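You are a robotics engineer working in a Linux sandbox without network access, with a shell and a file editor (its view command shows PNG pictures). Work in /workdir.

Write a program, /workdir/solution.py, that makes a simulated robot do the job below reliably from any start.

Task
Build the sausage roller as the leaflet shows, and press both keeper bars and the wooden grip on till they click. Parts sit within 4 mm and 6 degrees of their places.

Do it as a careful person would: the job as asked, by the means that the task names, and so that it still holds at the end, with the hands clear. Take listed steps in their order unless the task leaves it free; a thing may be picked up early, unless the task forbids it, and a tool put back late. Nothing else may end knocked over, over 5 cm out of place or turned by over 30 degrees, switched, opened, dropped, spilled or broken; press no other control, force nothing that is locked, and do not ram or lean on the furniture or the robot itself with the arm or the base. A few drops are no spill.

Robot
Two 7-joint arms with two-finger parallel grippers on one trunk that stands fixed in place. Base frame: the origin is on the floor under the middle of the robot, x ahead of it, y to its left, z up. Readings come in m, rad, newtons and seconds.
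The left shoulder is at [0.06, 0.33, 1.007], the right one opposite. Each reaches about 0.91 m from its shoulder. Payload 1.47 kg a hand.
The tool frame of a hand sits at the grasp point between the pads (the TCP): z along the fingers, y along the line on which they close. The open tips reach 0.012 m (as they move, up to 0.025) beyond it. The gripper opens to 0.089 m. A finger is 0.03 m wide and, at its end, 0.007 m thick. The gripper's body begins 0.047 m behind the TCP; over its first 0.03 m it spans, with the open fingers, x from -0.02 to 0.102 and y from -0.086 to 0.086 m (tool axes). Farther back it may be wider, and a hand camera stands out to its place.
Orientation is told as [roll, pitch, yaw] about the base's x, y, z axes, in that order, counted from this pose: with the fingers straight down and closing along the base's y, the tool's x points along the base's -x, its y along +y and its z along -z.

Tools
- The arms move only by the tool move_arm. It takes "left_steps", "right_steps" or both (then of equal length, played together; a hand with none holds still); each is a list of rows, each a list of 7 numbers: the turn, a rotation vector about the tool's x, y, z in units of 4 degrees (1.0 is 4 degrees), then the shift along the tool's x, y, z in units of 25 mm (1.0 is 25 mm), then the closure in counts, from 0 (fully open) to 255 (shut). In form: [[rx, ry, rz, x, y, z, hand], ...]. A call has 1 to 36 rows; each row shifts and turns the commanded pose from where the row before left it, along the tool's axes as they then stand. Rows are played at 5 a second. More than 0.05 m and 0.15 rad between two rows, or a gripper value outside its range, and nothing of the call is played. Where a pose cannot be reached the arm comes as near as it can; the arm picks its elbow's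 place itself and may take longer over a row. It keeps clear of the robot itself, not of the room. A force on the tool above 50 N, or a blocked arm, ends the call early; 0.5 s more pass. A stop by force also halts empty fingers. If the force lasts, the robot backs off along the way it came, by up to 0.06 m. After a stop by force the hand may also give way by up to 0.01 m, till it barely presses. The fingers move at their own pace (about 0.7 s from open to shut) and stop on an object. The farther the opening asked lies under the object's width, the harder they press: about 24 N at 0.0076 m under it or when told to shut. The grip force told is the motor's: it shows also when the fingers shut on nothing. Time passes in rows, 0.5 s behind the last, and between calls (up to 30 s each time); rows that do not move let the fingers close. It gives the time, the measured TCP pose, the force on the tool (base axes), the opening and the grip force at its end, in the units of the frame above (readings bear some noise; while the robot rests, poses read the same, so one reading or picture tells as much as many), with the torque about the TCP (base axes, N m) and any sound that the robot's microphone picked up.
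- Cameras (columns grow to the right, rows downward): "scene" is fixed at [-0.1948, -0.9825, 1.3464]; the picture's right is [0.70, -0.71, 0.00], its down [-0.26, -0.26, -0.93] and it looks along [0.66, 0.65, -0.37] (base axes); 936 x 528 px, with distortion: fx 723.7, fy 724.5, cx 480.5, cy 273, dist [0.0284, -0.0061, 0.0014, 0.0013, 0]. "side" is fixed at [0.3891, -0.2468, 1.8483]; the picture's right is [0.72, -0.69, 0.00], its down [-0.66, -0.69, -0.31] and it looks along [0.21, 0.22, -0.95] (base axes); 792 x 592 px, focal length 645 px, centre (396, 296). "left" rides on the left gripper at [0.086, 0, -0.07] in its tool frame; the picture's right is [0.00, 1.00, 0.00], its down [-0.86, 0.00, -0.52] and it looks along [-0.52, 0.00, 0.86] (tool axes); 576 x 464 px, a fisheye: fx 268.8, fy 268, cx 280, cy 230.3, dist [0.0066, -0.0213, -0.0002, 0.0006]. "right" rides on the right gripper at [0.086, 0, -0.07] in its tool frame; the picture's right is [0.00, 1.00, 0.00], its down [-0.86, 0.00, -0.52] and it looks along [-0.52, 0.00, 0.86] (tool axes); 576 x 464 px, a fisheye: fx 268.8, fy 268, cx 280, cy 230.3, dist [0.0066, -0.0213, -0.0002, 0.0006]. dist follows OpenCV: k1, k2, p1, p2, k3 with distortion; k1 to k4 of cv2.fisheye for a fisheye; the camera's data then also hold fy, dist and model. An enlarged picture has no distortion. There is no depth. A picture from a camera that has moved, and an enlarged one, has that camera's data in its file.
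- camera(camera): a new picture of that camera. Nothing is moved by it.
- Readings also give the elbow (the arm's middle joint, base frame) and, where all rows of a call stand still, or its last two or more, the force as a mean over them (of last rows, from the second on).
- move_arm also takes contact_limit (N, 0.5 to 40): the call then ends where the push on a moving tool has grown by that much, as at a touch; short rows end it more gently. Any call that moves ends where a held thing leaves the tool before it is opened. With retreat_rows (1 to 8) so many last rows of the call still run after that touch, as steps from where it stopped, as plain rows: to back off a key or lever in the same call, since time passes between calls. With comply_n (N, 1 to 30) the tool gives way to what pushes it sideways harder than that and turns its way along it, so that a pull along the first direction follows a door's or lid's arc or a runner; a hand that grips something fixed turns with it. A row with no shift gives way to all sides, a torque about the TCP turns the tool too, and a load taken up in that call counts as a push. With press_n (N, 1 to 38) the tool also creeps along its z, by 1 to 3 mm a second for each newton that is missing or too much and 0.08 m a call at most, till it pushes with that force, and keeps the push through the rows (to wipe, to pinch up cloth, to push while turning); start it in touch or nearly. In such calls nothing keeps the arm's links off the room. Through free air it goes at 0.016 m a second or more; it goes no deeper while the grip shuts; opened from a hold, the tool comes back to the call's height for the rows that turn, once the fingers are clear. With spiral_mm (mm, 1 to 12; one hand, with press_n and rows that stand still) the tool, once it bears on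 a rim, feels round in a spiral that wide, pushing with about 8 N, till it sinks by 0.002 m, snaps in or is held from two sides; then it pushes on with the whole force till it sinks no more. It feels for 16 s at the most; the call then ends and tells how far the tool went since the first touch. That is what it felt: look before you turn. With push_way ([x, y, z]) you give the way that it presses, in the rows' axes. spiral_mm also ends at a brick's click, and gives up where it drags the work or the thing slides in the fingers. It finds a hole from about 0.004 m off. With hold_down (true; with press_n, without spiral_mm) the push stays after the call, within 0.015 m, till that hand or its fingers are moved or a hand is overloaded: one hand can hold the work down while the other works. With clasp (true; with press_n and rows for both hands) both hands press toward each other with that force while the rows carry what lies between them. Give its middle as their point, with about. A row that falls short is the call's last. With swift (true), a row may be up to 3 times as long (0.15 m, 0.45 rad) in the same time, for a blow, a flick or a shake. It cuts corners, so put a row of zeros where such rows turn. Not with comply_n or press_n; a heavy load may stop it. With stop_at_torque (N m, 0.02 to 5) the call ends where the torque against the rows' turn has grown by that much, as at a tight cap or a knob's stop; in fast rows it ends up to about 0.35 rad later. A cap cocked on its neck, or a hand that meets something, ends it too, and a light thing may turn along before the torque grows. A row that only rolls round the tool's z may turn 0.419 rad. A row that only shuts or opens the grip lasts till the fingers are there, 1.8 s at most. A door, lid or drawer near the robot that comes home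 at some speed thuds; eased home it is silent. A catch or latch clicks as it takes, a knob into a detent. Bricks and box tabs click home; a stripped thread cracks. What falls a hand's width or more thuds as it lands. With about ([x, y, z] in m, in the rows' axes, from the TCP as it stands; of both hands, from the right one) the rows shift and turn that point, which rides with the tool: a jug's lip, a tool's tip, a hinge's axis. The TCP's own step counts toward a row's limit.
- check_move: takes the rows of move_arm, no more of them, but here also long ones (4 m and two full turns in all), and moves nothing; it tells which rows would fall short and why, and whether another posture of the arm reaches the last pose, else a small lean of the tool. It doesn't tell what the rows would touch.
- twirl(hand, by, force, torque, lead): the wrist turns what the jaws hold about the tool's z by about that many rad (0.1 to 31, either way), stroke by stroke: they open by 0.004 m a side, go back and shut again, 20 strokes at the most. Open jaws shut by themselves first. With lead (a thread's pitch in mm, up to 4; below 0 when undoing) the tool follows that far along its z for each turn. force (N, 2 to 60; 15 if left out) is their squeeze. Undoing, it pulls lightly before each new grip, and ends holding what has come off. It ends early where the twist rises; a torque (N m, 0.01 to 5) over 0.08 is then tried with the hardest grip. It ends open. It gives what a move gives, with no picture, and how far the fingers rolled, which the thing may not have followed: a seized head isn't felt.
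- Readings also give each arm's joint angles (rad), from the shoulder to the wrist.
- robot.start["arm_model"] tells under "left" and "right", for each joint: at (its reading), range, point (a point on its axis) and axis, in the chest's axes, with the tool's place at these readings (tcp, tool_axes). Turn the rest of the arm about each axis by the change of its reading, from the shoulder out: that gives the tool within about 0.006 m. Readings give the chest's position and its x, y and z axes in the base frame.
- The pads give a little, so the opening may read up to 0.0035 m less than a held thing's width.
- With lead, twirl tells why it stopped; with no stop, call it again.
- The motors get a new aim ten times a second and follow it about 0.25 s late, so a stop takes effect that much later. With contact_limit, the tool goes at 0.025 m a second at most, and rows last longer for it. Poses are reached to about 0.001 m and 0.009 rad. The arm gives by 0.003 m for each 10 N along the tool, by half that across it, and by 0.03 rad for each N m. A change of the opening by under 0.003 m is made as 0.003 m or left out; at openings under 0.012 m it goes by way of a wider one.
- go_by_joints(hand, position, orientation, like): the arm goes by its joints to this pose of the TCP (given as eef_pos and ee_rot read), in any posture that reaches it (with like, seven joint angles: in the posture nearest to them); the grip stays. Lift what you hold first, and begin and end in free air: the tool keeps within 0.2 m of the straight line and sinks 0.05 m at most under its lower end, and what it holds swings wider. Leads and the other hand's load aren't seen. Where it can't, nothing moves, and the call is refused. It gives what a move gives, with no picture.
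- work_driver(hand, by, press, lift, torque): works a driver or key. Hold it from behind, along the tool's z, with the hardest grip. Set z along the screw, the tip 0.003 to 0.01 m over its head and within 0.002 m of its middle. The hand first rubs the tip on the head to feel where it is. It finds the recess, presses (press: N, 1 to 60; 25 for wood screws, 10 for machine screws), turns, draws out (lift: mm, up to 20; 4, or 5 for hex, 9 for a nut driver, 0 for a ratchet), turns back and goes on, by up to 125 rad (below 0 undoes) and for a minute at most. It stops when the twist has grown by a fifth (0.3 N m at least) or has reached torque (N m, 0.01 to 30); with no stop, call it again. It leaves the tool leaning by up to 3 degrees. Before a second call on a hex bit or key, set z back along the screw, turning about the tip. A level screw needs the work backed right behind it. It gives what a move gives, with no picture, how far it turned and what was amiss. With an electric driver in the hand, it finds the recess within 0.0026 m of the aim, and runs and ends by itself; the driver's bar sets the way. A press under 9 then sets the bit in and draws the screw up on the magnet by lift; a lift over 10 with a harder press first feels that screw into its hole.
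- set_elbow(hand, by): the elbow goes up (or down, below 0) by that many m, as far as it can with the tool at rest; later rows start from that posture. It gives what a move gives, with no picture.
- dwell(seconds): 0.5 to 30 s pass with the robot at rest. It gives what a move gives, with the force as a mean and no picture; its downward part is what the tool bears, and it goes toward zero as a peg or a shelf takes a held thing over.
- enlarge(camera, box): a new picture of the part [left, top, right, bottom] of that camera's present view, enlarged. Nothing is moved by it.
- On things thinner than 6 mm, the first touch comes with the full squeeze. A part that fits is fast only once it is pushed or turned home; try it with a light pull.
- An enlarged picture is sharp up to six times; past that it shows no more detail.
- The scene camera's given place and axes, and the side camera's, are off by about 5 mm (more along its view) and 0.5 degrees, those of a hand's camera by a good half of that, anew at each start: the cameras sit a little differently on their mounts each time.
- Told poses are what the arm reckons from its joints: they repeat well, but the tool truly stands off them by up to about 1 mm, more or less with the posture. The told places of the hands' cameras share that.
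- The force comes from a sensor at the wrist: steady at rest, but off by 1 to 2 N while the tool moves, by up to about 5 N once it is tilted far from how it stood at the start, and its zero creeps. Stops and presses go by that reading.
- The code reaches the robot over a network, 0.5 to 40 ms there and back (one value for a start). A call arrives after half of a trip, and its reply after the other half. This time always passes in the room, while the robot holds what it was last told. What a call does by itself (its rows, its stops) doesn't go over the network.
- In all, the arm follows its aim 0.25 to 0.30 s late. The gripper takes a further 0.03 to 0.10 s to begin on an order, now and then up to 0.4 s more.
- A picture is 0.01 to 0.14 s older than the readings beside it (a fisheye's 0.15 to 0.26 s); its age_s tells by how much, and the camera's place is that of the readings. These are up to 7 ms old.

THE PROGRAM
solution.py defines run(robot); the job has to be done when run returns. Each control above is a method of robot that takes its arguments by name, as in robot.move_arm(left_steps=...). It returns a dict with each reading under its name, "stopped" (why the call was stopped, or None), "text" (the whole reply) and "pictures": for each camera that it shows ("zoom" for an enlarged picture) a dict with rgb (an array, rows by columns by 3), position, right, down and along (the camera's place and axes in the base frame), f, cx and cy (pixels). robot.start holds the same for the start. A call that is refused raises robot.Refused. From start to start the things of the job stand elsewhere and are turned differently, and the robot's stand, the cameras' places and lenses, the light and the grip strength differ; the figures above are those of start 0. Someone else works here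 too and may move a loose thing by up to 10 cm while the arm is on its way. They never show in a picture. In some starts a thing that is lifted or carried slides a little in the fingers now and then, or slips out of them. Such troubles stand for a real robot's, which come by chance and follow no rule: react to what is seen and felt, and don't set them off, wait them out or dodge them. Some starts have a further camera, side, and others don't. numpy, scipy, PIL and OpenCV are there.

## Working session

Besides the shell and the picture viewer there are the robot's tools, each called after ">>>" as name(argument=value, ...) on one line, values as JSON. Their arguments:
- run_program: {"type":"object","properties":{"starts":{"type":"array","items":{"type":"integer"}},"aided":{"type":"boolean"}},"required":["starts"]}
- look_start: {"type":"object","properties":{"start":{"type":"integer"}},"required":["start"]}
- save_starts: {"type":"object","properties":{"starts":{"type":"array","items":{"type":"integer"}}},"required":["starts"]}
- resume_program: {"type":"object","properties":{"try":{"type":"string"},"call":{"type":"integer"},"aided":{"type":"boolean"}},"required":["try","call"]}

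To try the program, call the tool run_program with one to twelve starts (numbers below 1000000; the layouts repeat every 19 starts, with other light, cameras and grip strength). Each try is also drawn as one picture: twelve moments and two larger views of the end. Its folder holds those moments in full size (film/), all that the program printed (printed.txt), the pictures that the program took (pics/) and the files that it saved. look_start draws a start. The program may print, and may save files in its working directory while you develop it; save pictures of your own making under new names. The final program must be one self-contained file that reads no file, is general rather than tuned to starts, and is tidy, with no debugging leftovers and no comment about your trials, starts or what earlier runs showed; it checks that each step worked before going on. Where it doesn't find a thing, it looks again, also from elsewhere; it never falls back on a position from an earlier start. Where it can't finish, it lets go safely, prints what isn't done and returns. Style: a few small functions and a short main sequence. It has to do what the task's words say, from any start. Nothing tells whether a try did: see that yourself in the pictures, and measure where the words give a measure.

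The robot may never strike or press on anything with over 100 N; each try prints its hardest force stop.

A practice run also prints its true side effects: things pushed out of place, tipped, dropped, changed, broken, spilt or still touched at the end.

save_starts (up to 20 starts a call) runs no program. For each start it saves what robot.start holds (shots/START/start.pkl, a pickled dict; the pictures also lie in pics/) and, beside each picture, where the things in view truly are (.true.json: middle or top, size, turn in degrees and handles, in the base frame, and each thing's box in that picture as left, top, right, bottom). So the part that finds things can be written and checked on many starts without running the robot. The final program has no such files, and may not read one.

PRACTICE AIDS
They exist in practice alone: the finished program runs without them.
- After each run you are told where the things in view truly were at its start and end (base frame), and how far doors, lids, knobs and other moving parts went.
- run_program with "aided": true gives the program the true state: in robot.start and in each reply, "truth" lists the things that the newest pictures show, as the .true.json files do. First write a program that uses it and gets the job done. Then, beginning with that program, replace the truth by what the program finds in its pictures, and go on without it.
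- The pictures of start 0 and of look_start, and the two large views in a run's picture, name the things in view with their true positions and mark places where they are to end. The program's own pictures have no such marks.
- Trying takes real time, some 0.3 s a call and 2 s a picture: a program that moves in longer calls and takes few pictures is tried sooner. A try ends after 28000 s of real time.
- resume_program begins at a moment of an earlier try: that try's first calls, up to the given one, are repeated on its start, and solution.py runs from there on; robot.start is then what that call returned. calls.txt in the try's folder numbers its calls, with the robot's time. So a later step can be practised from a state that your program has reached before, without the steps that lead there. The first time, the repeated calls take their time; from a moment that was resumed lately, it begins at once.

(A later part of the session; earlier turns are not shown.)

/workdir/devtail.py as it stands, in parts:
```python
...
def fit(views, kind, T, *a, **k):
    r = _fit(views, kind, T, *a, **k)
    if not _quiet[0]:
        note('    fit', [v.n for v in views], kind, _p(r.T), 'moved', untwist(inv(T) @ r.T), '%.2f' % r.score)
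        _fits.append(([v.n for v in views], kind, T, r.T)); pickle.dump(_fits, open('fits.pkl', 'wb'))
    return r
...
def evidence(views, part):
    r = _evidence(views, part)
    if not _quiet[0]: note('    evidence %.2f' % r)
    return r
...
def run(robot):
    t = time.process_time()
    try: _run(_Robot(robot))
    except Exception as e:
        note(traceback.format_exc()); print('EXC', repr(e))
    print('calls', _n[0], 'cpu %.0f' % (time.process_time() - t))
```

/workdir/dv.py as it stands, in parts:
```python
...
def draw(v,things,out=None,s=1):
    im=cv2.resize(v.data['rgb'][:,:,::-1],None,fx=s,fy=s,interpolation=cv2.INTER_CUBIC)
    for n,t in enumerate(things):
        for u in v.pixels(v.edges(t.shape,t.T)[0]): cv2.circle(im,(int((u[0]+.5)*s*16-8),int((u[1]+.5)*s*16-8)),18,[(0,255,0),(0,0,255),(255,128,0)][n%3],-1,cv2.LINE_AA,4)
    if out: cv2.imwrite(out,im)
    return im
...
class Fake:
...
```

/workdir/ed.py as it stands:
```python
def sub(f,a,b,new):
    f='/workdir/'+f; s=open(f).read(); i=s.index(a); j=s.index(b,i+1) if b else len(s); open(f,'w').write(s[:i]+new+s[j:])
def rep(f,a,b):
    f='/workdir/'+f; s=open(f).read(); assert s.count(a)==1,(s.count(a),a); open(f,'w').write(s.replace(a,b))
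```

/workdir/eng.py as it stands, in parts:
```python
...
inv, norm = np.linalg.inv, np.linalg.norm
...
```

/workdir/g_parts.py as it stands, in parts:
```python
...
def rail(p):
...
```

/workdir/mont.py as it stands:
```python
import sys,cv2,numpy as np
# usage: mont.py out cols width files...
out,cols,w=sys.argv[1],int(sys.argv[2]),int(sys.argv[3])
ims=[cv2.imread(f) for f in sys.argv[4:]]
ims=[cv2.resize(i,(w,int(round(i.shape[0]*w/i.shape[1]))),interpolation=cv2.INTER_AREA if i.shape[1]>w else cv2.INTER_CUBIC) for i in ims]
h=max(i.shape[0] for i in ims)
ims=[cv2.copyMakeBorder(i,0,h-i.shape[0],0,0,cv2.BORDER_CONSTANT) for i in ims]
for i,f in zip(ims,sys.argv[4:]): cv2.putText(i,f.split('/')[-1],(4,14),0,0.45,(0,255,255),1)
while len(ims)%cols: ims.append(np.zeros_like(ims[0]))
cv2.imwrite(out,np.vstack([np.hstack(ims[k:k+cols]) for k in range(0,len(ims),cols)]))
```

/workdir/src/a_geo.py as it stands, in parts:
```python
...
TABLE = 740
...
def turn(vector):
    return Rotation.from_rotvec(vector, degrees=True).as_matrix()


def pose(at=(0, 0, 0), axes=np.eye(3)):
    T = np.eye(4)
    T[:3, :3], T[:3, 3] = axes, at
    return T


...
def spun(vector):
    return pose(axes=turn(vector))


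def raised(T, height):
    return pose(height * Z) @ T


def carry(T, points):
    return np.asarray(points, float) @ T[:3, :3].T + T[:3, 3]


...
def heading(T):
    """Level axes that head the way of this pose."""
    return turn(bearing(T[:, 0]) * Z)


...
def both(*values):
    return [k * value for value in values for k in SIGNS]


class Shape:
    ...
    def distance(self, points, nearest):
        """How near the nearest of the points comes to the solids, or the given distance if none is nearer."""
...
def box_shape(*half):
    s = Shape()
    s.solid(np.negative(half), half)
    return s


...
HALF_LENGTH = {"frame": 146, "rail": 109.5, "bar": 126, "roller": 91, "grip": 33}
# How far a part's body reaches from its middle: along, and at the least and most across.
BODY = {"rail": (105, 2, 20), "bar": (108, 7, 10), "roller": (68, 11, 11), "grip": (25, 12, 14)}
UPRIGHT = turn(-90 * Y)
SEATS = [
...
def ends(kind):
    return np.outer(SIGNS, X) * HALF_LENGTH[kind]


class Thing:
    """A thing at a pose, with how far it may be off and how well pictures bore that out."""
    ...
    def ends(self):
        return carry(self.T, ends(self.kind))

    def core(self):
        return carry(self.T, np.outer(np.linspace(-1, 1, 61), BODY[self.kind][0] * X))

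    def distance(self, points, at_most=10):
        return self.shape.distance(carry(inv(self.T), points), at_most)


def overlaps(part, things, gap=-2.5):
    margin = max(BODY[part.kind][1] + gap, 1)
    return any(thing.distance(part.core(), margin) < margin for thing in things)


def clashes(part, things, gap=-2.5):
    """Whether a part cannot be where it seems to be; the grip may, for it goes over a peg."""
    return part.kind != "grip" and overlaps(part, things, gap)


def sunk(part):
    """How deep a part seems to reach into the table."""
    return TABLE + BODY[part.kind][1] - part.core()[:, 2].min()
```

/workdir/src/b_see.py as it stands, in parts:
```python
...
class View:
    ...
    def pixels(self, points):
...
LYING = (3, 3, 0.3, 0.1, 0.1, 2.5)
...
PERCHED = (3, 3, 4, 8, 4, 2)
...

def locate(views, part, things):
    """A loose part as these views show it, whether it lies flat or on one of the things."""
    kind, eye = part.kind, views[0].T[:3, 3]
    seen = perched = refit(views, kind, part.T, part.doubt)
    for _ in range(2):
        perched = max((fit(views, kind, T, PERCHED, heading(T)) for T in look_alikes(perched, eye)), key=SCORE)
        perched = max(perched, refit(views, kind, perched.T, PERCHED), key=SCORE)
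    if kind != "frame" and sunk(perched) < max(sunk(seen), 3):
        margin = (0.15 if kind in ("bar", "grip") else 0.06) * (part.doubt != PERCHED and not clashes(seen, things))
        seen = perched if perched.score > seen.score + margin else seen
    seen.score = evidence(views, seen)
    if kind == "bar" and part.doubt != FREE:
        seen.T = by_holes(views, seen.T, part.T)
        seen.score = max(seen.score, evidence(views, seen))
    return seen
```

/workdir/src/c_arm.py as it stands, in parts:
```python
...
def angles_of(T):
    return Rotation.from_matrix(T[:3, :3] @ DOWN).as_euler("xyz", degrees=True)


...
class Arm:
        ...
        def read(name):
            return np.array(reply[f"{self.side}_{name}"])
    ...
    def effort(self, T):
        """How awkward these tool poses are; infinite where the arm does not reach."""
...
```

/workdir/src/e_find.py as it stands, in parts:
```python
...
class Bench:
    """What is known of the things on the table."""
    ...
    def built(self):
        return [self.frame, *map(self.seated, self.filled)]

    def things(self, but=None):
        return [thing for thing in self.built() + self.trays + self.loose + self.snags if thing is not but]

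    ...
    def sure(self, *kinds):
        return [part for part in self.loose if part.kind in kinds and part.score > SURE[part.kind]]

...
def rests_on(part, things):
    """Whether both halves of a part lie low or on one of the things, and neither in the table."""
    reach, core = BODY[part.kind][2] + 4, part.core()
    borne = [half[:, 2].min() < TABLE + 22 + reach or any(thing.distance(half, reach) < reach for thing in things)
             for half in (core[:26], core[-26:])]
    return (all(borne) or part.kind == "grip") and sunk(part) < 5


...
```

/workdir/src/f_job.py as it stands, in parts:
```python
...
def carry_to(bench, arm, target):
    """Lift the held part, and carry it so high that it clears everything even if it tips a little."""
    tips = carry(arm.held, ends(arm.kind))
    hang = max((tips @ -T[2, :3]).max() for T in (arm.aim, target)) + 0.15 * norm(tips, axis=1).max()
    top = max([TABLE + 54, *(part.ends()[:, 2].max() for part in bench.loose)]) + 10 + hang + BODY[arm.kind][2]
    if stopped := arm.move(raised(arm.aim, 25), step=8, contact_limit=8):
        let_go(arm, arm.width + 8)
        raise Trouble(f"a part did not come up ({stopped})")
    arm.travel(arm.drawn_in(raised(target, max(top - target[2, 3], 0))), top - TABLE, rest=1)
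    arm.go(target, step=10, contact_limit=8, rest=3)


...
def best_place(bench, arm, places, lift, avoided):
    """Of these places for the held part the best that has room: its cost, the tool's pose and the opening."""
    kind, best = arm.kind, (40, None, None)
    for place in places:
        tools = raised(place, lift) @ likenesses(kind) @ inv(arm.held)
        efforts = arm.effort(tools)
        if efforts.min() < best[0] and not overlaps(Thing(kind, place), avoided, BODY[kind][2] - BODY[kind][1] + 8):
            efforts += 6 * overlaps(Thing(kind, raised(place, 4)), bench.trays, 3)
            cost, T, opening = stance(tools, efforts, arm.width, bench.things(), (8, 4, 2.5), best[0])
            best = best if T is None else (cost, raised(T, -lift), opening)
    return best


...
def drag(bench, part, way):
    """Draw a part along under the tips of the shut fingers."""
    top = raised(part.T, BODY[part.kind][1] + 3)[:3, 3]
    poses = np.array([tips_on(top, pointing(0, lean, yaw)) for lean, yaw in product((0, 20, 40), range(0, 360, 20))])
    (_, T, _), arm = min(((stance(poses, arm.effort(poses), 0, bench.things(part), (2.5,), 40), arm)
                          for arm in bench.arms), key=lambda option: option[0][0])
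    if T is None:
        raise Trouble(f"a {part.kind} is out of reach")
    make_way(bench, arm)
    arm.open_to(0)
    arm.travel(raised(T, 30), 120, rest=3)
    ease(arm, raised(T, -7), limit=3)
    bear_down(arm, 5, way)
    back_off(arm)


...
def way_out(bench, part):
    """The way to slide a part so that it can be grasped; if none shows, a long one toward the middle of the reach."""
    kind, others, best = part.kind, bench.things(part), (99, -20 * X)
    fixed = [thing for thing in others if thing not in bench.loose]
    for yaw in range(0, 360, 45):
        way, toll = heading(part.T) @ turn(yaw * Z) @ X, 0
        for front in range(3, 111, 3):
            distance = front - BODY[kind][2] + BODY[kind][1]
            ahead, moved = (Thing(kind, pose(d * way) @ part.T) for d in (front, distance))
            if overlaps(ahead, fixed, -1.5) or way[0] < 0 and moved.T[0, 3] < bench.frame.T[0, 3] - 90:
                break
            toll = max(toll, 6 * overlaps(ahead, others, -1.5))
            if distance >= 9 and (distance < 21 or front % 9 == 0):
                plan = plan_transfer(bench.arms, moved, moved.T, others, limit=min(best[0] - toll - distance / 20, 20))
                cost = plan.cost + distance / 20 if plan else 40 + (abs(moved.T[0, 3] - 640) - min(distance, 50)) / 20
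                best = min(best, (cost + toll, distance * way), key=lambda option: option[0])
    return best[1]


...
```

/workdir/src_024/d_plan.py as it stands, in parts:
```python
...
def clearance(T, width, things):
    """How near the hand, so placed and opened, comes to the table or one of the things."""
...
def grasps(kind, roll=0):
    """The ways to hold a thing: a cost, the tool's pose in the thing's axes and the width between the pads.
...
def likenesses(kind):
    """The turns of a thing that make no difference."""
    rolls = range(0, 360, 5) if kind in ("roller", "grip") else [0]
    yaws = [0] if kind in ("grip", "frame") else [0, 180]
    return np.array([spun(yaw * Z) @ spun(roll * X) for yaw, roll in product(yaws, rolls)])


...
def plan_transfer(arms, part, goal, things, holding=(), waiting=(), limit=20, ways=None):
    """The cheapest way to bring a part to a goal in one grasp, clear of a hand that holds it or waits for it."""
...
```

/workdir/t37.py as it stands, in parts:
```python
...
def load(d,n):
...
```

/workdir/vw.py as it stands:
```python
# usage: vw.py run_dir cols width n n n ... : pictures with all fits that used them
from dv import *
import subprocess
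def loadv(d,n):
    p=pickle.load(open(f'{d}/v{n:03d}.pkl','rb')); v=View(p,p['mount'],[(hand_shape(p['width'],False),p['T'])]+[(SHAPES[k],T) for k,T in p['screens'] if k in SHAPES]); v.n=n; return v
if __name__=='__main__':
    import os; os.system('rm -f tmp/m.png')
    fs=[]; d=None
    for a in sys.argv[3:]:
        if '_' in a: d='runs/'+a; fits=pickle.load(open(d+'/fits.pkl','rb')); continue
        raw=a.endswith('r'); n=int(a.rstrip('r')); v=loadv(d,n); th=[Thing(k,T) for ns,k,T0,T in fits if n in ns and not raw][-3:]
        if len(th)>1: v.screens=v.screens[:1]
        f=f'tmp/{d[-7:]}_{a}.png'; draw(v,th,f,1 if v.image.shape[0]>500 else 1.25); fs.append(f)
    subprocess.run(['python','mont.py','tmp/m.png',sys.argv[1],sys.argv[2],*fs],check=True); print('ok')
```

View /workdir/tmp/m.png

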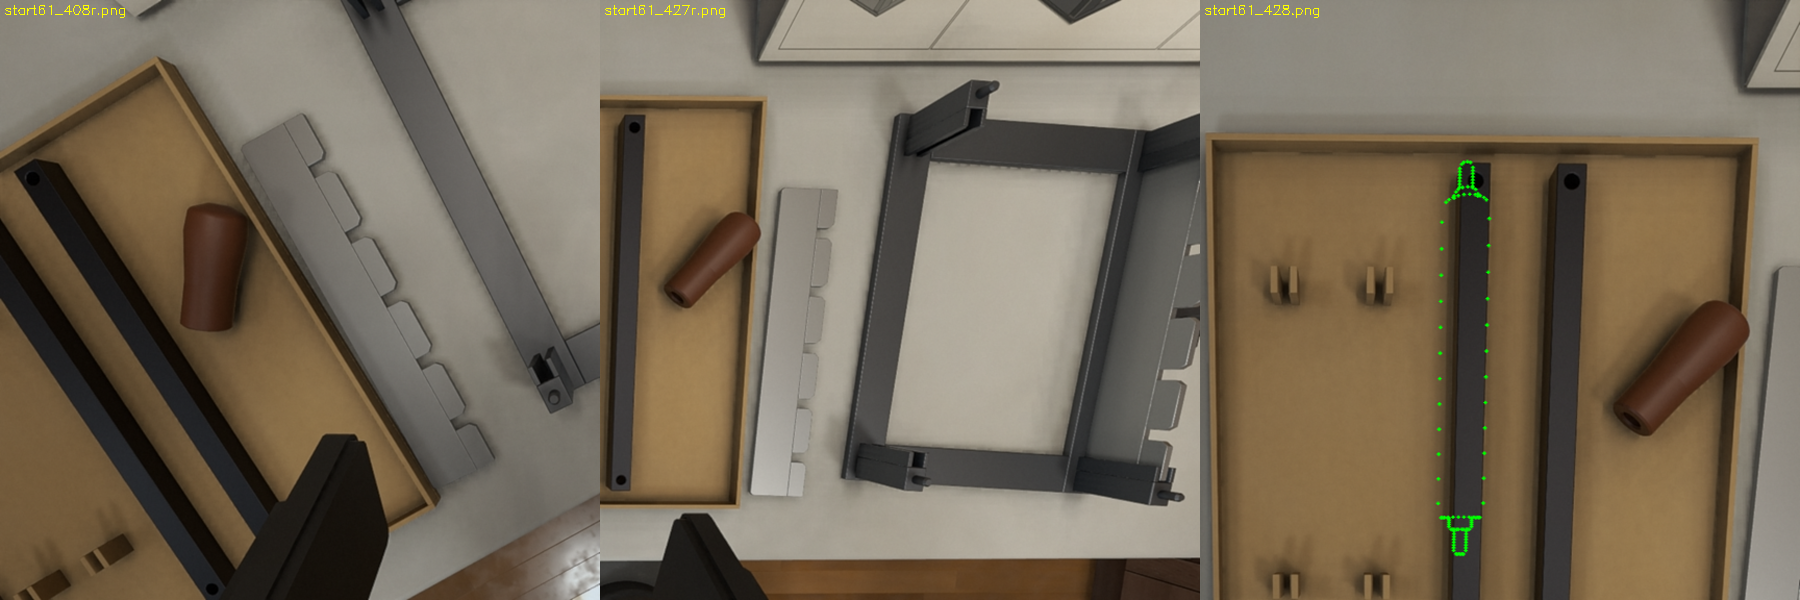

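```bash
cd /workdir; export OMP_NUM_THREADS=1; cat > st.py <<'EOF'
from dv import *
def bench_of(run, n):
    s = pickle.load(open(f'runs/{run}/state{n:03d}.pkl','rb'))
    b = Bench(Fake(int(run.split('start')[1]) % 19))
    b.frame = Thing('frame', s['frame'], LYING); b.trays=[Thing(k,T) for k,T in s['trays']]
    b.loose=[Thing(k,T,d,sc) for k,T,d,sc in s['loose']]; b.filled=list(s['filled'])
    for a,m in zip(b.arms,s['mounts']): a.mount=m
    b.truth=s['truth']
    return b
def P(T): return '(%.1f,%.1f,%.1f|%.1f,%.1f,%.1f)' % (*T[:3, 3], *Rotation.from_matrix(T[:3, :3]).as_euler('xyz', degrees=True))
def TT(T): return '(%.1f,%.1f,%.1f|%.1f,%.1f,%.1f)' % (*T[:3, 3], *angles_of(T))
EOF
cat > t60.py <<'EOF'
from st import *
for n in (365,439,621,696):
    b=bench_of('028_start61',n)
    print(n,'frame',P(b.frame.T),[(t.kind,P(t.T)) for t in b.trays])
    for t in b.truth:
        if 'rail' in t['name'] or 'frame' in t['name']: print('   T',t['name'],np.round(np.array(t['centre'])*1000),t['yaw'],t['tilt'])
    part=[p for p in b.loose if p.kind=='rail'][0]; print('  part',P(part.T))
    oth=b.things(part)
    t=time.time(); pl=plan_transfer(b.arms,part,part.T,oth,limit=60); print('  self',pl and (pl.cost,TT(pl.take),pl.opening),time.time()-t)
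    for cost,g,w in grasps('rail',90):
        if w==40:
            for T in part.T@likenesses('rail')@g:
                e=[a.effort(T) for a in b.arms]
                if min(e)<99 and cost<0.7: print('    ',round(cost,1),TT(T),np.round(e,1),[round(clearance(T,x,oth),1) for x in (40,45,50)], [ (o.kind,round(clearance(T,45,[o]),1)) for o in oth if clearance(T,45,[o])<1.1][:3])
EOF
python t60.py
```

```text
365 frame (664.6,-25.3,740.8|-0.0,0.0,-93.7) [('rail tray', '(665.8,288.9,739.9|0.0,0.0,-0.5)'), ('roller tray', '(660.3,-338.4,740.2|0.0,-0.0,6.5)')]
   T sausage roller frame [665. -51. 767.] -94.0 0
   T notched side rail [ 662. -107.  765.] -4.0 0
   T notched side rail [669. 103. 742.] -3.0 90
   T roller rail tray [667. 289. 751.] -90.0 0
  part (667.7,104.6,742.1|100.4,-0.5,-3.4)
  self None 0.6867914199829102
     0.0 (667.2,100.5,764.6|-10.4,0.5,176.6) [1.1 2.2] [np.float64(-3.7), np.float64(-3.5), np.float64(-3.1)] [('frame', np.float64(-3.5)), ('rail', np.float64(-3.5)), ('rail tray', np.float64(-3.5))]
     0.0 (667.2,100.5,764.6|10.4,-0.5,-3.4) [inf 3.8] [np.float64(-3.7), np.float64(-3.5), np.float64(-3.1)] [('frame', np.float64(-3.5)), ('rail', np.float64(-3.5)), ('rail tray', np.float64(-3.5))]
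     0.0 (667.2,100.5,764.6|10.4,-0.5,-3.4) [inf 3.8] [np.float64(-3.7), np.float64(-3.5), np.float64(-3.1)] [('frame', np.float64(-3.5)), ('rail', np.float64(-3.5)), ('rail tray', np.float64(-3.5))]
     0.0 (667.2,100.5,764.6|-10.4,0.5,176.6) [1.1 2.2] [np.float64(-3.7), np.float64(-3.5), np.float64(-3.1)] [('frame', np.float64(-3.5)), ('rail', np.float64(-3.5)), ('rail tray', np.float64(-3.5))]
     0.7 (663.1,100.3,766.9|-10.6,10.3,174.8) [1.1 1.2] [np.float64(-3.7), np.float64(-3.5), np.float64(-3.1)] [('frame', np.float64(-3.5)), ('rail', np.float64(-3.5)), ('rail tray', np.float64(-3.5))]
     0.7 (663.1,100.3,766.9|-10.6,10.3,174.8) [1.1 1.2] [np.float64(-3.7), np.float64(-3.5), np.float64(-3.1)] [('frame', np.float64(-3.5)), ('rail', np.float64(-3.5)), ('rail tray', np.float64(-3.5))]
439 frame (665.9,-25.7,740.0|0.0,0.0,-93.7) [('rail tray', '(665.9,289.4,739.9|0.0,0.0,-0.5)'), ('roller tray', '(660.2,-338.6,740.1|-0.0,0.0,6.5)')]
   T sausage roller frame [665. -51. 767.] -94.0 0
   T notched side rail [ 662. -107.  765.] -4.0 0
   T notched side rail [643. 123. 742.] -2.0 90
   T roller rail tray [667. 289. 751.] -90.0 0
  part (641.2,122.4,741.6|90.1,-0.1,-2.4)
  self None 0.4526381492614746
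     0.0 (641.2,122.3,764.4|-0.1,0.1,177.6) [ 0. inf] [np.float64(0.7), np.float64(1.4), np.float64(-1.1)] []
     0.0 (641.2,122.3,764.4|-0.1,0.1,177.6) [ 0. inf] [np.float64(0.7), np.float64(1.4), np.float64(-1.1)] []
     0.7 (637.1,122.5,766.8|-0.1,10.1,177.5) [0.  0.4] [np.float64(0.7), np.float64(1.3), np.float64(-0.5)] []
     0.7 (637.1,122.5,766.8|-0.1,10.1,177.5) [0.  0.4] [np.float64(0.7), np.float64(1.3), np.float64(-0.5)] []
621 frame (666.3,-25.1,740.0|0.0,0.0,-93.7) [('rail tray', '(666.1,289.0,739.9|-0.0,-0.0,179.6)'), ('roller tray', '(660.2,-338.6,740.1|-0.0,0.0,6.5)')]
   T sausage roller frame [665. -51. 767.] -94.0 0
   T notched side rail [ 662. -107.  765.] -4.0 0
   T notched side rail [647. 121. 742.] -2.0 90
   T roller rail tray [667. 289. 751.] -90.0 0
  part (644.6,121.9,741.5|90.1,-0.1,-1.5)
  self None 0.44858241081237793
     0.0 (644.6,121.8,764.3|-0.1,0.1,178.5) [ 0. inf] [np.float64(0.6), np.float64(1.4), np.float64(-0.8)] []
     0.0 (644.6,121.8,764.3|-0.1,0.1,178.5) [ 0. inf] [np.float64(0.6), np.float64(1.4), np.float64(-0.8)] []
     0.7 (640.5,121.9,766.7|-0.1,10.1,178.5) [0.  0.5] [np.float64(0.6), np.float64(1.3), np.float64(-0.5)] []
     0.7 (640.5,121.9,766.7|-0.1,10.1,178.5) [0.  0.5] [np.float64(0.6), np.float64(1.3), np.float64(-0.5)] []
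696 frame (665.7,-25.9,740.0|0.0,0.0,-94.2) [('rail tray', '(665.9,289.0,740.0|-0.0,0.0,-0.4)'), ('roller tray', '(660.2,-338.6,740.2|0.0,0.0,6.5)')]
   T sausage roller frame [665. -51. 767.] -94.0 0
   T notched side rail [ 662. -107.  765.] -4.0 0
   T notched side rail [622. 129. 742.] -6.0 90
   T roller rail tray [667. 289. 751.] -90.0 0
  part (620.3,129.0,741.6|90.1,-0.1,-6.5)
  self None 0.4758875370025635
     0.0 (620.2,129.0,764.4|-0.1,0.1,173.5) [ 0. inf] [np.float64(-1.5), np.float64(-1.5), np.float64(-1.6)] [('rail tray', np.float64(-1.5))]
     0.0 (620.2,129.0,764.4|-0.1,0.1,173.5) [ 0. inf] [np.float64(-1.5), np.float64(-1.5), np.float64(-1.6)] [('rail tray', np.float64(-1.5))]
     0.7 (616.1,129.4,766.8|-0.1,10.1,173.4) [0.  0.2] [np.float64(-0.4), np.float64(-0.9), np.float64(-1.6)] [('rail tray', np.float64(-0.9))]
     0.7 (616.1,129.4,766.8|-0.1,10.1,173.4) [0.  0.2] [np.float64(-0.4), np.float64(-0.9), np.float64(-1.6)] [('rail tray', np.float64(-0.9))]
```

```bash
cd /workdir; export OMP_NUM_THREADS=1; cat > t61.py <<'EOF'
# collect rail locates where a true loose rail is not upright
import pickle,glob,re,os,numpy as np
out=[]
for d in sorted(glob.glob('runs/02*_start*')):
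    if not os.path.exists(d+'/fits.pkl'): continue
    log=open(d+'/log.txt').read()
    fits=pickle.load(open(d+'/fits.pkl','rb'))
    L={}
    for m in re.finditer(r'locate (\[[^\]]*\]) rail \S+ from \S+ (\S+) (P?)',log): L[tuple(eval(m[1]))]=(float(m[2]),m[3])
    last={}
    for ns,k,T0,T in fits:
        if k=='rail' and tuple(ns) in L: last[tuple(ns)]=(T0,T)
    for ns,(T0,T) in last.items():
        p=pickle.load(open(f'{d}/v{ns[0]:03d}.pkl','rb'))
        th=[t for t in p['truth'] or [] if 'side rail' in t['name']]
        t=min(th,key=lambda t:np.linalg.norm(np.array(t['centre'])*1000-T[:3,3]),default=None)
        near=t is not None and np.linalg.norm(np.array(t['centre'])*1000-T[:3,3])<25
        out.append(dict(d=d,ns=ns,T0=T0,T=T,score=L[ns][0],P=L[ns][1],truth=t if near else None))
pickle.dump(out,open('tmp/rails.pkl','wb'))
import collections
print(len(out),collections.Counter((o['truth'] and ('up' if o['truth']['tilt']<5 else 'flat' if 85<o['truth']['tilt']<95 else 'lean'), len(o['ns'])) for o in out))
for o in out:
    t=o['truth']
    if t and t['tilt']>5: print(o['d'][5:],o['ns'],np.round(np.array(t['centre'])*1000),t['tilt'],'got',np.round(o['T'][:3,3]),round(np.degrees(np.arccos(o['T'][2,2]))),o['score'],o['P'])
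EOF
python t61.py
```

```text
597 Counter({(None, 1): 365, ('up', 1): 89, ('up', 3): 79, ('flat', 1): 40, ('flat', 3): 9, ('lean', 3): 6, ('lean', 1): 5, (None, 3): 4})
021_start10 (312,) [704.   5. 746.] 90 got [705.   5. 748.] 102 0.74 P
021_start10 (316, 317, 318) [704.   5. 746.] 90 got [705.   6. 745.] 90 0.7 P
021_start10 (374,) [721.   7. 746.] 90 got [721.   8. 751.] 107 0.75 P
021_start10 (378, 379, 380) [721.   7. 746.] 90 got [721.   8. 747.] 98 0.7 P
021_start10 (382, 383, 384) [721.   7. 746.] 90 got [721.   8. 745.] 88 0.73 P
021_start10 (386, 387, 388) [721.   7. 746.] 90 got [721.   8. 744.] 81 0.66 P
021_start10 (390, 391, 392) [721.   7. 746.] 90 got [721.   8. 744.] 83 0.67 P
021_start10 (402, 403, 404) [640.   8. 851.] 52 got [641.   5. 849.] 48 0.67 P
021_start32 (129,) [710. 150. 742.] 90 got [710. 149. 742.] 90 0.75 
021_start32 (158,) [640. 159. 742.] 90 got [640. 159. 742.] 90 0.66 
021_start32 (188,) [641. 149. 742.] 90 got [640. 149. 742.] 90 0.67 
021_start32 (214,) [641. 149. 742.] 90 got [640. 149. 742.] 90 0.71 
021_start32 (233,) [647. 144. 742.] 90 got [646. 144. 742.] 90 0.68 
021_start32 (257,) [647. 144. 742.] 90 got [646. 145. 742.] 90 0.74 
021_start32 (261, 262, 263) [647. 144. 742.] 90 got [647. 144. 740.] 82 0.71 P
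021_start32 (282,) [635. 163. 742.] 90 got [635. 163. 742.] 90 0.65 
021_start32 (306,) [635. 163. 742.] 90 got [634. 163. 742.] 90 0.74 
021_start32 (325,) [634. 148. 742.] 90 got [634. 149. 742.] 90 0.66 
021_start32 (351,) [634. 148. 742.] 90 got [634. 149. 742.] 90 0.75 
021_start32 (355, 356, 357) [634. 148. 742.] 90 got [634. 149. 742.] 90 0.69 
021_start32 (376,) [646. 138. 742.] 90 got [645. 138. 742.] 90 0.71 
021_start32 (389, 390, 391) [646. 138. 742.] 90 got [645. 138. 742.] 90 0.74 
021_start32 (401, 402, 403) [641. 138. 850.] 45 got [641. 136. 848.] 43 0.86 P
028_start61 (98,) [664.  79. 746.] 82 got [662.  81. 742.] 90 0.57 
028_start61 (106,) [664.  79. 746.] 82 got [662.  80. 745.] 81 0.73 P
028_start61 (150,) [669. 103. 742.] 90 got [667. 104. 743.] 101 0.73 P
028_start61 (174,) [669. 362. 756.] 121 got [667. 362. 755.] 122 0.71 P
028_start61 (204,) [669. 103. 742.] 90 got [668. 104. 742.] 100 0.73 P
028_start61 (208, 209, 210) [669. 362. 756.] 121 got [667. 362. 755.] 122 0.73 P
028_start61 (229,) [669. 361. 756.] 121 got [667. 361. 755.] 122 0.68 P
028_start61 (258,) [669. 103. 742.] 90 got [667. 104. 742.] 90 0.71 
028_start61 (262, 263, 264) [669. 361. 756.] 121 got [667. 361. 755.] 122 0.72 P
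028_start61 (280,) [669. 361. 756.] 121 got [667. 361. 755.] 122 0.7 P
028_start61 (306,) [669. 103. 742.] 90 got [668. 105. 742.] 100 0.74 P
028_start61 (310, 311, 312) [669. 361. 756.] 121 got [667. 361. 755.] 122 0.72 P
028_start61 (324, 325, 326) [606. 474. 750.] 86 got [605. 473. 749.] 80 0.71 P
028_start61 (337, 338, 339) [643. 201. 852.] 52 got [640. 199. 849.] 46 0.8 
028_start61 (384,) [641. 135. 742.] 90 got [639. 134. 742.] 90 0.61 
028_start61 (408,) [641. 135. 742.] 90 got [639. 134. 747.] 106 0.73 P
028_start61 (427,) [643. 123. 742.] 90 got [641. 122. 742.] 90 0.69 
028_start61 (481,) [643.  97. 742.] 90 got [641.  98. 743.] 100 0.76 P
028_start61 (500,) [647. 121. 742.] 90 got [645. 121. 742.] 90 0.68 
028_start61 (525,) [647. 121. 742.] 90 got [645. 121. 741.] 85 0.7 P
028_start61 (532,) [647. 121. 742.] 90 got [645. 120. 747.] 105 0.69 P
028_start61 (555,) [647. 121. 742.] 90 got [645. 121. 742.] 90 0.67 
028_start61 (580,) [647. 121. 742.] 90 got [645. 121. 741.] 85 0.7 P
028_start61 (582,) [647. 121. 742.] 90 got [645. 122. 740.] 86 0.71 P
028_start61 (587,) [647. 121. 742.] 90 got [645. 121. 741.] 85 0.72 P
028_start61 (619,) [647. 121. 742.] 90 got [645. 122. 741.] 90 0.73 
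028_start61 (665,) [648.  96. 742.] 90 got [646.  97. 743.] 99 0.76 P
028_start61 (684,) [622. 129. 742.] 90 got [620. 129. 742.] 90 0.67 
028_start61 (738,) [651.  96. 742.] 90 got [649.  96. 742.] 90 0.73 
028_start61 (794,) [651.  96. 742.] 90 got [649.  96. 743.] 99 0.76 P
028_start61 (801,) [651.  96. 742.] 90 got [649.  96. 743.] 100 0.76 P
028_start61 (824,) [651.  96. 742.] 90 got [648.  96. 742.] 90 0.75 
028_start61 (874,) [651.  96. 742.] 90 got [649.  96. 743.] 100 0.77 P
028_start61 (881,) [651.  96. 742.] 90 got [649.  96. 743.] 100 0.75 P
028_start61 (935,) [651.  96. 742.] 90 got [649.  96. 742.] 90 0.73 
028_start61 (996,) [651.  96. 742.] 90 got [649.  96. 742.] 90 0.74 
028_start61 (1003,) [651.  96. 742.] 90 got [649.  96. 743.] 100 0.77 P
```

```bash
cd /workdir; export OMP_NUM_THREADS=1; cat > t62.py <<'EOF'
from vw import *
R=pickle.load(open('tmp/rails.pkl','rb'))
ims=[]
for d,n in (('runs/028_start61',150),('runs/028_start61',408),('runs/021_start32',261)):
    o=[o for o in R if o['d']==d and o['ns'][0]==n][0]
    v=loadv(d,o['ns'][-1] if len(o['ns'])>1 else n)
    T=o['T']; flat=pose([*T[:2,3],742],heading(T)@turn(90*np.sign(T[2,1])*X))
    f=fit([v],'rail',flat,LYING,heading(flat)); print(n,f.score,evidence([v],f),evidence([v],Thing('rail',T)))
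    a=draw(v,[],None,2); b=draw(v,[f],None,2)
    c=np.int32(2*v.pixels(T[:3,3])); 
    if len(o['ns'])>1: c=np.array([576,576])
    x0=int(np.clip(c[0]-300,0,552)); y0=int(np.clip(c[1]-500,0,1152-600))
    ims.append(np.vstack([a[y0:y0+600,x0:x0+600],b[y0:y0+600,x0:x0+600]]))
cv2.imwrite('tmp/m.png',np.hstack(ims))
EOF
python t62.py
```

```text
150 0.6810544557824558 0.7023738674228318 0.7311399796775401
408 0.6523177949697221 0.6555226779775771 0.7305330439969064
261 0.5854129123860355 0.49752933400283944 0.5204145206350074
```

View /workdir/tmp/m.png

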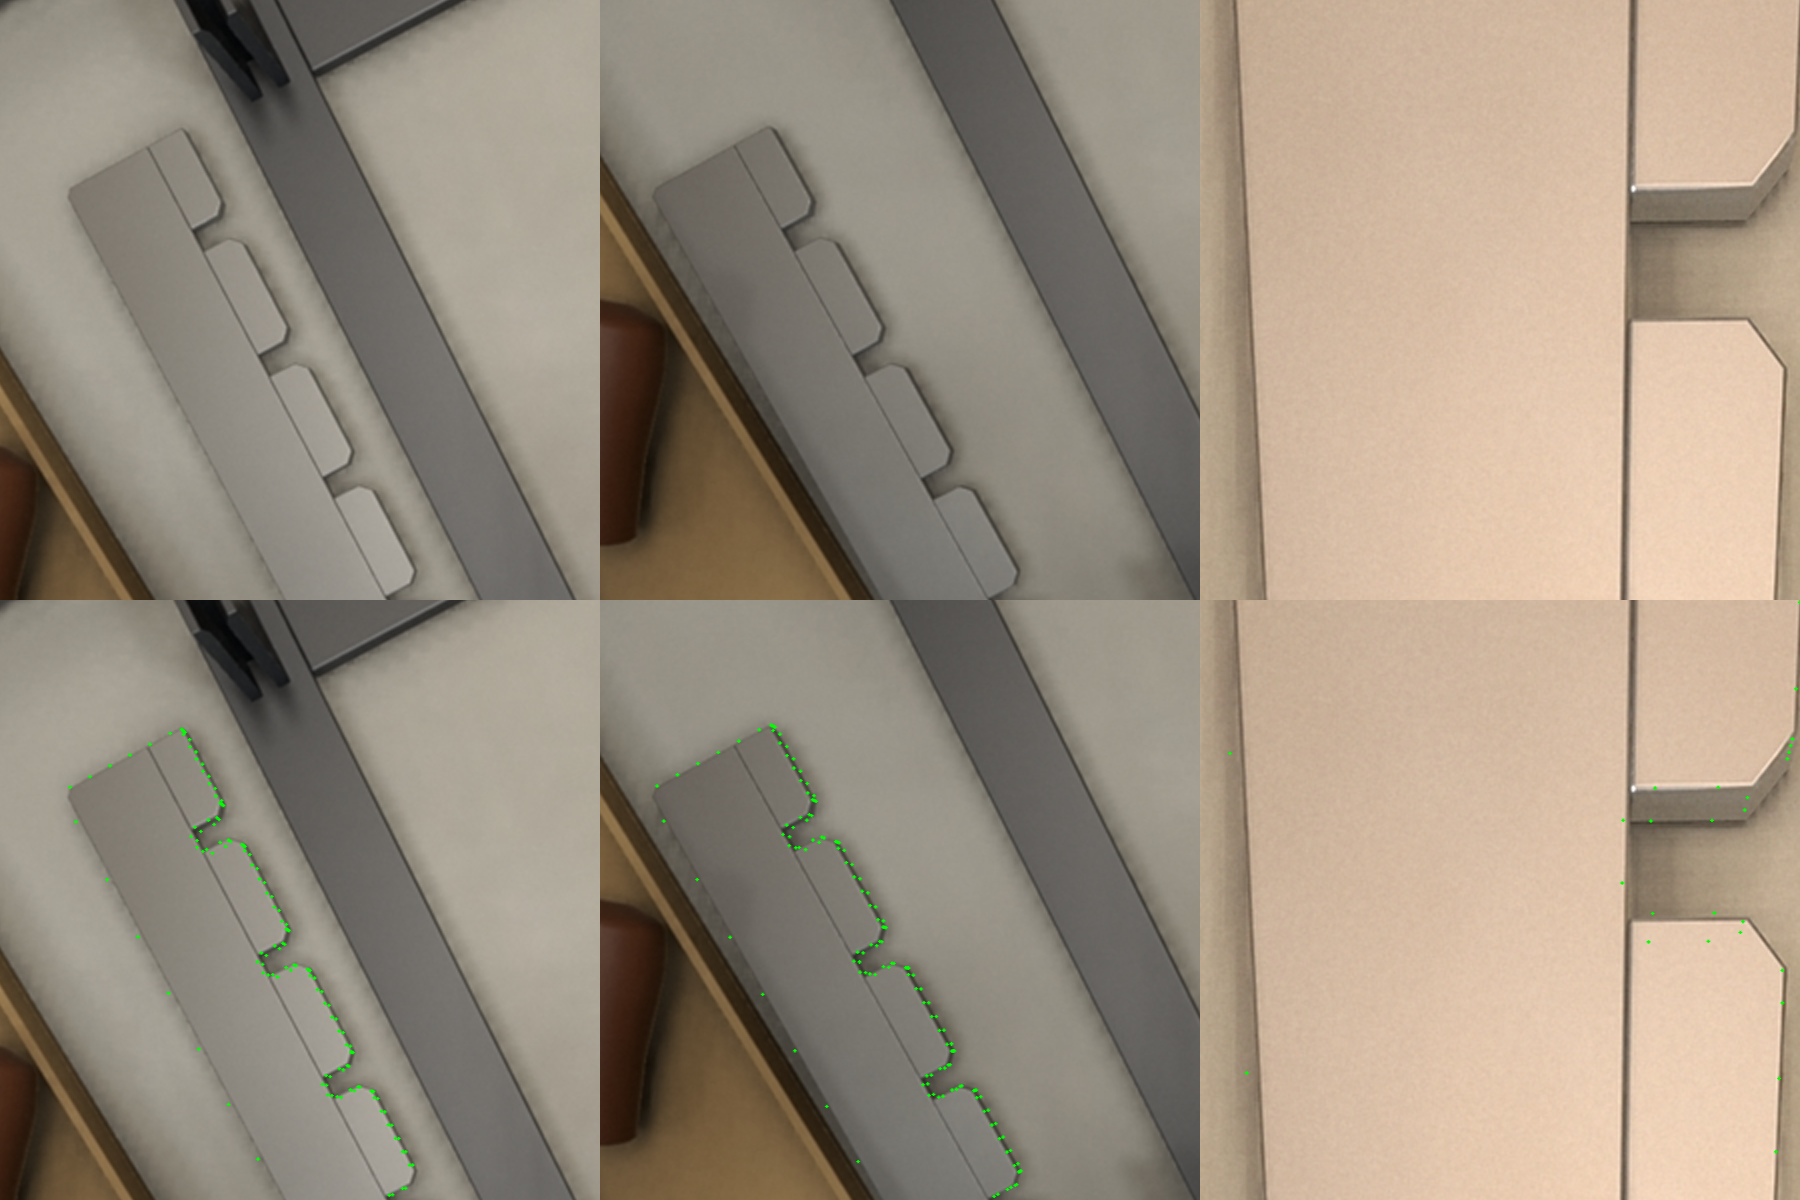

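```bash
cd /workdir; export OMP_NUM_THREADS=1; cp -r src src_028
cat > p.py <<'EOF'
from ed import *
rep('src/a_geo.py','''# How far a part's body reaches from its middle: along, and at the least and most across.
BODY = {"rail": (105, 2, 20), "bar": (108, 7, 10), "roller": (68, 11, 11), "grip": (25, 12, 14)}
''','''# A part's core is a line, or for a rail a sheet: its half length and half height, and how thick the body is round it.
CORE = {"rail": (105, 17), "bar": (108, 0), "roller": (68, 0), "grip": (25, 0)}
GIRTH = {"rail": 2, "bar": 7, "roller": 11, "grip": 12}
''')
rep('src/a_geo.py','''        return carry(self.T, np.outer(np.linspace(-1, 1, 61), BODY[self.kind][0] * X))
''','''        along, up = CORE[self.kind]
        return carry(self.T, list(product(np.linspace(-along, along, 61), [0], np.linspace(-up, up, 1 + up // 2))))
''')
rep('src/a_geo.py','margin = max(BODY[part.kind][1] + gap, 1)\n    return any(thing.distance(part.core(), margin) < margin for thing in things)','margin, core = max(GIRTH[part.kind] + gap, 1), part.core()\n    return any(thing.distance(core, margin) < margin for thing in things)')
rep('src/a_geo.py','TABLE + BODY[part.kind][1] - part','TABLE + GIRTH[part.kind] - part')
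rep('src/e_find.py','''    reach, core = BODY[part.kind][2] + 4, part.core()
    borne = [half[:, 2].min() < TABLE + 22 + reach or any(thing.distance(half, reach) < reach for thing in things)
             for half in (core[:26], core[-26:])]
''','''    reach, pieces = GIRTH[part.kind] + 6, np.array_split(part.core(), 7)
    borne = [half[:, 2].min() < TABLE + 22 + reach or any(thing.distance(half, reach) < reach for thing in things)
             for half in (np.vstack(pieces[:3]), np.vstack(pieces[4:]))]
''')
rep('src/f_job.py','+ 10 + hang + BODY[arm.kind][2]','+ 12 + hang + girth')
rep('src/f_job.py','    tips = carry(arm.held, ends(arm.kind))\n','    tips, girth = carry(arm.held, ends(arm.kind)), GIRTH[arm.kind] + CORE[arm.kind][1]\n')
rep('src/f_job.py','avoided, BODY[kind][2] - BODY[kind][1] + 8)','avoided, 10)')
rep('src/f_job.py','raised(part.T, BODY[part.kind][1] + 3)','raised(part.T, GIRTH[part.kind] + 3)')
sub('src/f_job.py','        for front in range(3, 111, 3):','                plan = plan_transfer(bench.arms, moved','''        for distance in range(3, 100, 3):
            moved = Thing(kind, pose(distance * way) @ part.T)
            if overlaps(moved, fixed, -0.5) or way[0] < 0 and moved.T[0, 3] < bench.frame.T[0, 3] - 90:
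                break
            toll = max(toll, 6 * overlaps(moved, others, -0.5))
            if distance >= 9 and (distance < 21 or distance % 9 == 0):
''')
rep('src/b_see.py','''def locate(views, part, things):''','''def on_its_face(views, rail, things):
    """A rail that looks tilted, as it would lie flat on the table, a tray or the frame, if that looks much the same."""
    eye, at = views[0].T[:3, 3], rail.T[:3, 3]
    for height in (TABLE + 2, TABLE + 6):
        T = pose(eye + (at - eye) * (height - eye[2]) / (at - eye)[2], heading(rail.T))
        flat = fit(views, "rail", T @ spun(np.copysign(90, rail.T[2, 1]) * X), LYING, heading(T))
        if not clashes(flat, things):
            return flat if flat.score > rail.score - 0.12 else rail
    return rail


def locate(views, part, things):''')
EOF
python p.py; grep -n BODY src/*.py
cat > t63.py <<'EOF'
from vw import *
from st import bench_of,P
import os
R=pickle.load(open('tmp/rails.pkl','rb'))
def things_at(d,n):
    ns=sorted(int(f.split('state')[-1][:-4]) for f in glob.glob(d+'/state*.pkl'))
    b=bench_of(d[5:],max(m for m in ns if m<=n))
    for m in ns:
        b0=bench_of(d[5:],m)
        if b0.sure('rail'):
            b.snags=[Thing("holder", rail.T @ pose([x, 0, -11]), shape=box_shape(6, 6, 9)) for rail in b0.sure("rail") for x in both(71) if rail.T[2, 2] > 0.95]; break
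    b.loose=[p for p in b.loose if p.kind!='rail']
    return b
if __name__=='__main__':
  for o in R:
    t=o['truth']
    if t and t['tilt']>5 and o['P'] and t['centre'][2]<.8:
        b=things_at(o['d'],o['ns'][0]); vs=[loadv(o['d'],n) for n in o['ns']]
        r=fit(vs,'rail',o['T'],PERCHED,heading(o['T'])); th=b.things()
        eye,at=vs[0].T[:3,3],r.T[:3,3]; s=''
        for h in (742,746):
            T = pose(eye + (at - eye) * (h - eye[2]) / (at - eye)[2], heading(r.T))
            f = fit(vs, "rail", T @ spun(np.copysign(90, r.T[2, 1]) * X), LYING, heading(T))
            s+=' | %.2f ev%.2f %s'%(f.score,evidence(vs,f),'C' if clashes(f,th) else '-')
        print(o['d'][5:],o['ns'][0],np.round(np.array(t['centre'])*1000),t['tilt'],'P roll',round(np.degrees(np.arccos(r.T[2,2]))),'%.2f ev%.2f %s sunk%.1f'%(r.score,evidence(vs,r),'C' if clashes(r,b.built()+b.loose) else '-',sunk(r)),s)
EOF
python t63.py
```

```text
021_start10 312 [704.   5. 746.] 90 P roll 103 0.74 ev0.75 - sunk-1.4  | 0.56 ev0.57 C | 0.63 ev0.63 -
021_start10 316 [704.   5. 746.] 90 P roll 89 0.67 ev0.70 - sunk2.0  | 0.60 ev0.56 C | 0.59 ev0.52 -
021_start10 374 [721.   7. 746.] 90 P roll 106 0.73 ev0.74 - sunk-2.2  | 0.57 ev0.59 C | 0.61 ev0.61 -
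021_start10 378 [721.   7. 746.] 90 P roll 97 0.70 ev0.70 - sunk2.6  | 0.60 ev0.57 C | 0.60 ev0.55 -
021_start10 382 [721.   7. 746.] 90 P roll 89 0.72 ev0.74 - sunk2.4  | 0.66 ev0.62 C | 0.63 ev0.58 -
021_start10 386 [721.   7. 746.] 90 P roll 81 0.68 ev0.66 C sunk5.0  | 0.55 ev0.53 C | 0.58 ev0.58 -
021_start10 390 [721.   7. 746.] 90 P roll 83 0.67 ev0.68 C sunk4.5  | 0.49 ev0.45 C | 0.60 ev0.56 -
021_start32 261 [647. 144. 742.] 90 P roll 82 0.74 ev0.71 - sunk5.7  | 0.64 ev0.66 - | 0.58 ev0.58 -
028_start61 106 [664.  79. 746.] 82 P roll 81 0.71 ev0.72 - sunk0.7  | 0.59 ev0.40 C | 0.72 ev0.73 -
028_start61 150 [669. 103. 742.] 90 P roll 101 0.74 ev0.73 - sunk2.7  | 0.67 ev0.69 - | 0.60 ev0.60 -
028_start61 174 [669. 362. 756.] 121 P roll 122 0.68 ev0.71 - sunk-3.4  | 0.51 ev0.44 C | 0.56 ev0.53 C
028_start61 204 [669. 103. 742.] 90 P roll 101 0.74 ev0.74 - sunk3.3  | 0.65 ev0.67 - | 0.59 ev0.58 -
028_start61 208 [669. 362. 756.] 121 P roll 122 0.73 ev0.73 - sunk-3.7  | 0.00 ev0.00 C | 0.42 ev0.29 C
028_start61 229 [669. 361. 756.] 121 P roll 122 0.66 ev0.67 - sunk-3.9  | 0.46 ev0.10 C | 0.55 ev0.53 C
028_start61 262 [669. 361. 756.] 121 P roll 122 0.71 ev0.72 - sunk-3.7  | 0.00 ev0.00 C | 0.46 ev0.34 C
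028_start61 280 [669. 361. 756.] 121 P roll 122 0.67 ev0.69 - sunk-3.8  | 0.58 ev0.49 C | 0.60 ev0.56 C
028_start61 306 [669. 103. 742.] 90 P roll 101 0.74 ev0.74 - sunk4.3  | 0.68 ev0.69 - | 0.59 ev0.59 -
028_start61 310 [669. 361. 756.] 121 P roll 122 0.72 ev0.72 - sunk-4.0  | 0.00 ev0.00 C | 0.43 ev0.32 C
028_start61 324 [606. 474. 750.] 86 P roll 84 0.70 ev0.71 - sunk2.7  | 0.51 ev0.52 C | 0.53 ev0.53 C
028_start61 408 [641. 135. 742.] 90 P roll 107 0.76 ev0.73 - sunk2.3  | 0.65 ev0.66 - | 0.57 ev0.57 -
028_start61 481 [643.  97. 742.] 90 P roll 100 0.79 ev0.77 - sunk2.5  | 0.72 ev0.74 - | 0.60 ev0.58 -
028_start61 525 [647. 121. 742.] 90 P roll 86 0.70 ev0.69 - sunk3.2  | 0.64 ev0.65 - | 0.58 ev0.57 -
028_start61 532 [647. 121. 742.] 90 P roll 104 0.72 ev0.71 - sunk2.3  | 0.64 ev0.65 - | 0.58 ev0.58 -
028_start61 580 [647. 121. 742.] 90 P roll 86 0.70 ev0.69 - sunk3.3  | 0.64 ev0.63 - | 0.58 ev0.58 -
028_start61 582 [647. 121. 742.] 90 P roll 85 0.70 ev0.70 - sunk2.8  | 0.64 ev0.64 - | 0.54 ev0.55 -
028_start61 587 [647. 121. 742.] 90 P roll 85 0.72 ev0.71 - sunk3.2  | 0.64 ev0.65 - | 0.58 ev0.58 -
028_start61 665 [648.  96. 742.] 90 P roll 100 0.79 ev0.77 - sunk2.4  | 0.73 ev0.74 - | 0.63 ev0.62 -
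028_start61 794 [651.  96. 742.] 90 P roll 101 0.77 ev0.76 - sunk2.0  | 0.71 ev0.72 - | 0.63 ev0.62 -
028_start61 801 [651.  96. 742.] 90 P roll 100 0.78 ev0.76 - sunk2.2  | 0.71 ev0.73 - | 0.62 ev0.61 -
028_start61 874 [651.  96. 742.] 90 P roll 100 0.78 ev0.77 - sunk2.3  | 0.72 ev0.73 - | 0.62 ev0.61 -
028_start61 881 [651.  96. 742.] 90 P roll 100 0.77 ev0.75 - sunk2.6  | 0.72 ev0.73 - | 0.63 ev0.61 -
028_start61 1003 [651.  96. 742.] 90 P roll 100 0.79 ev0.77 - sunk2.0  | 0.72 ev0.74 - | 0.64 ev0.61 -
```

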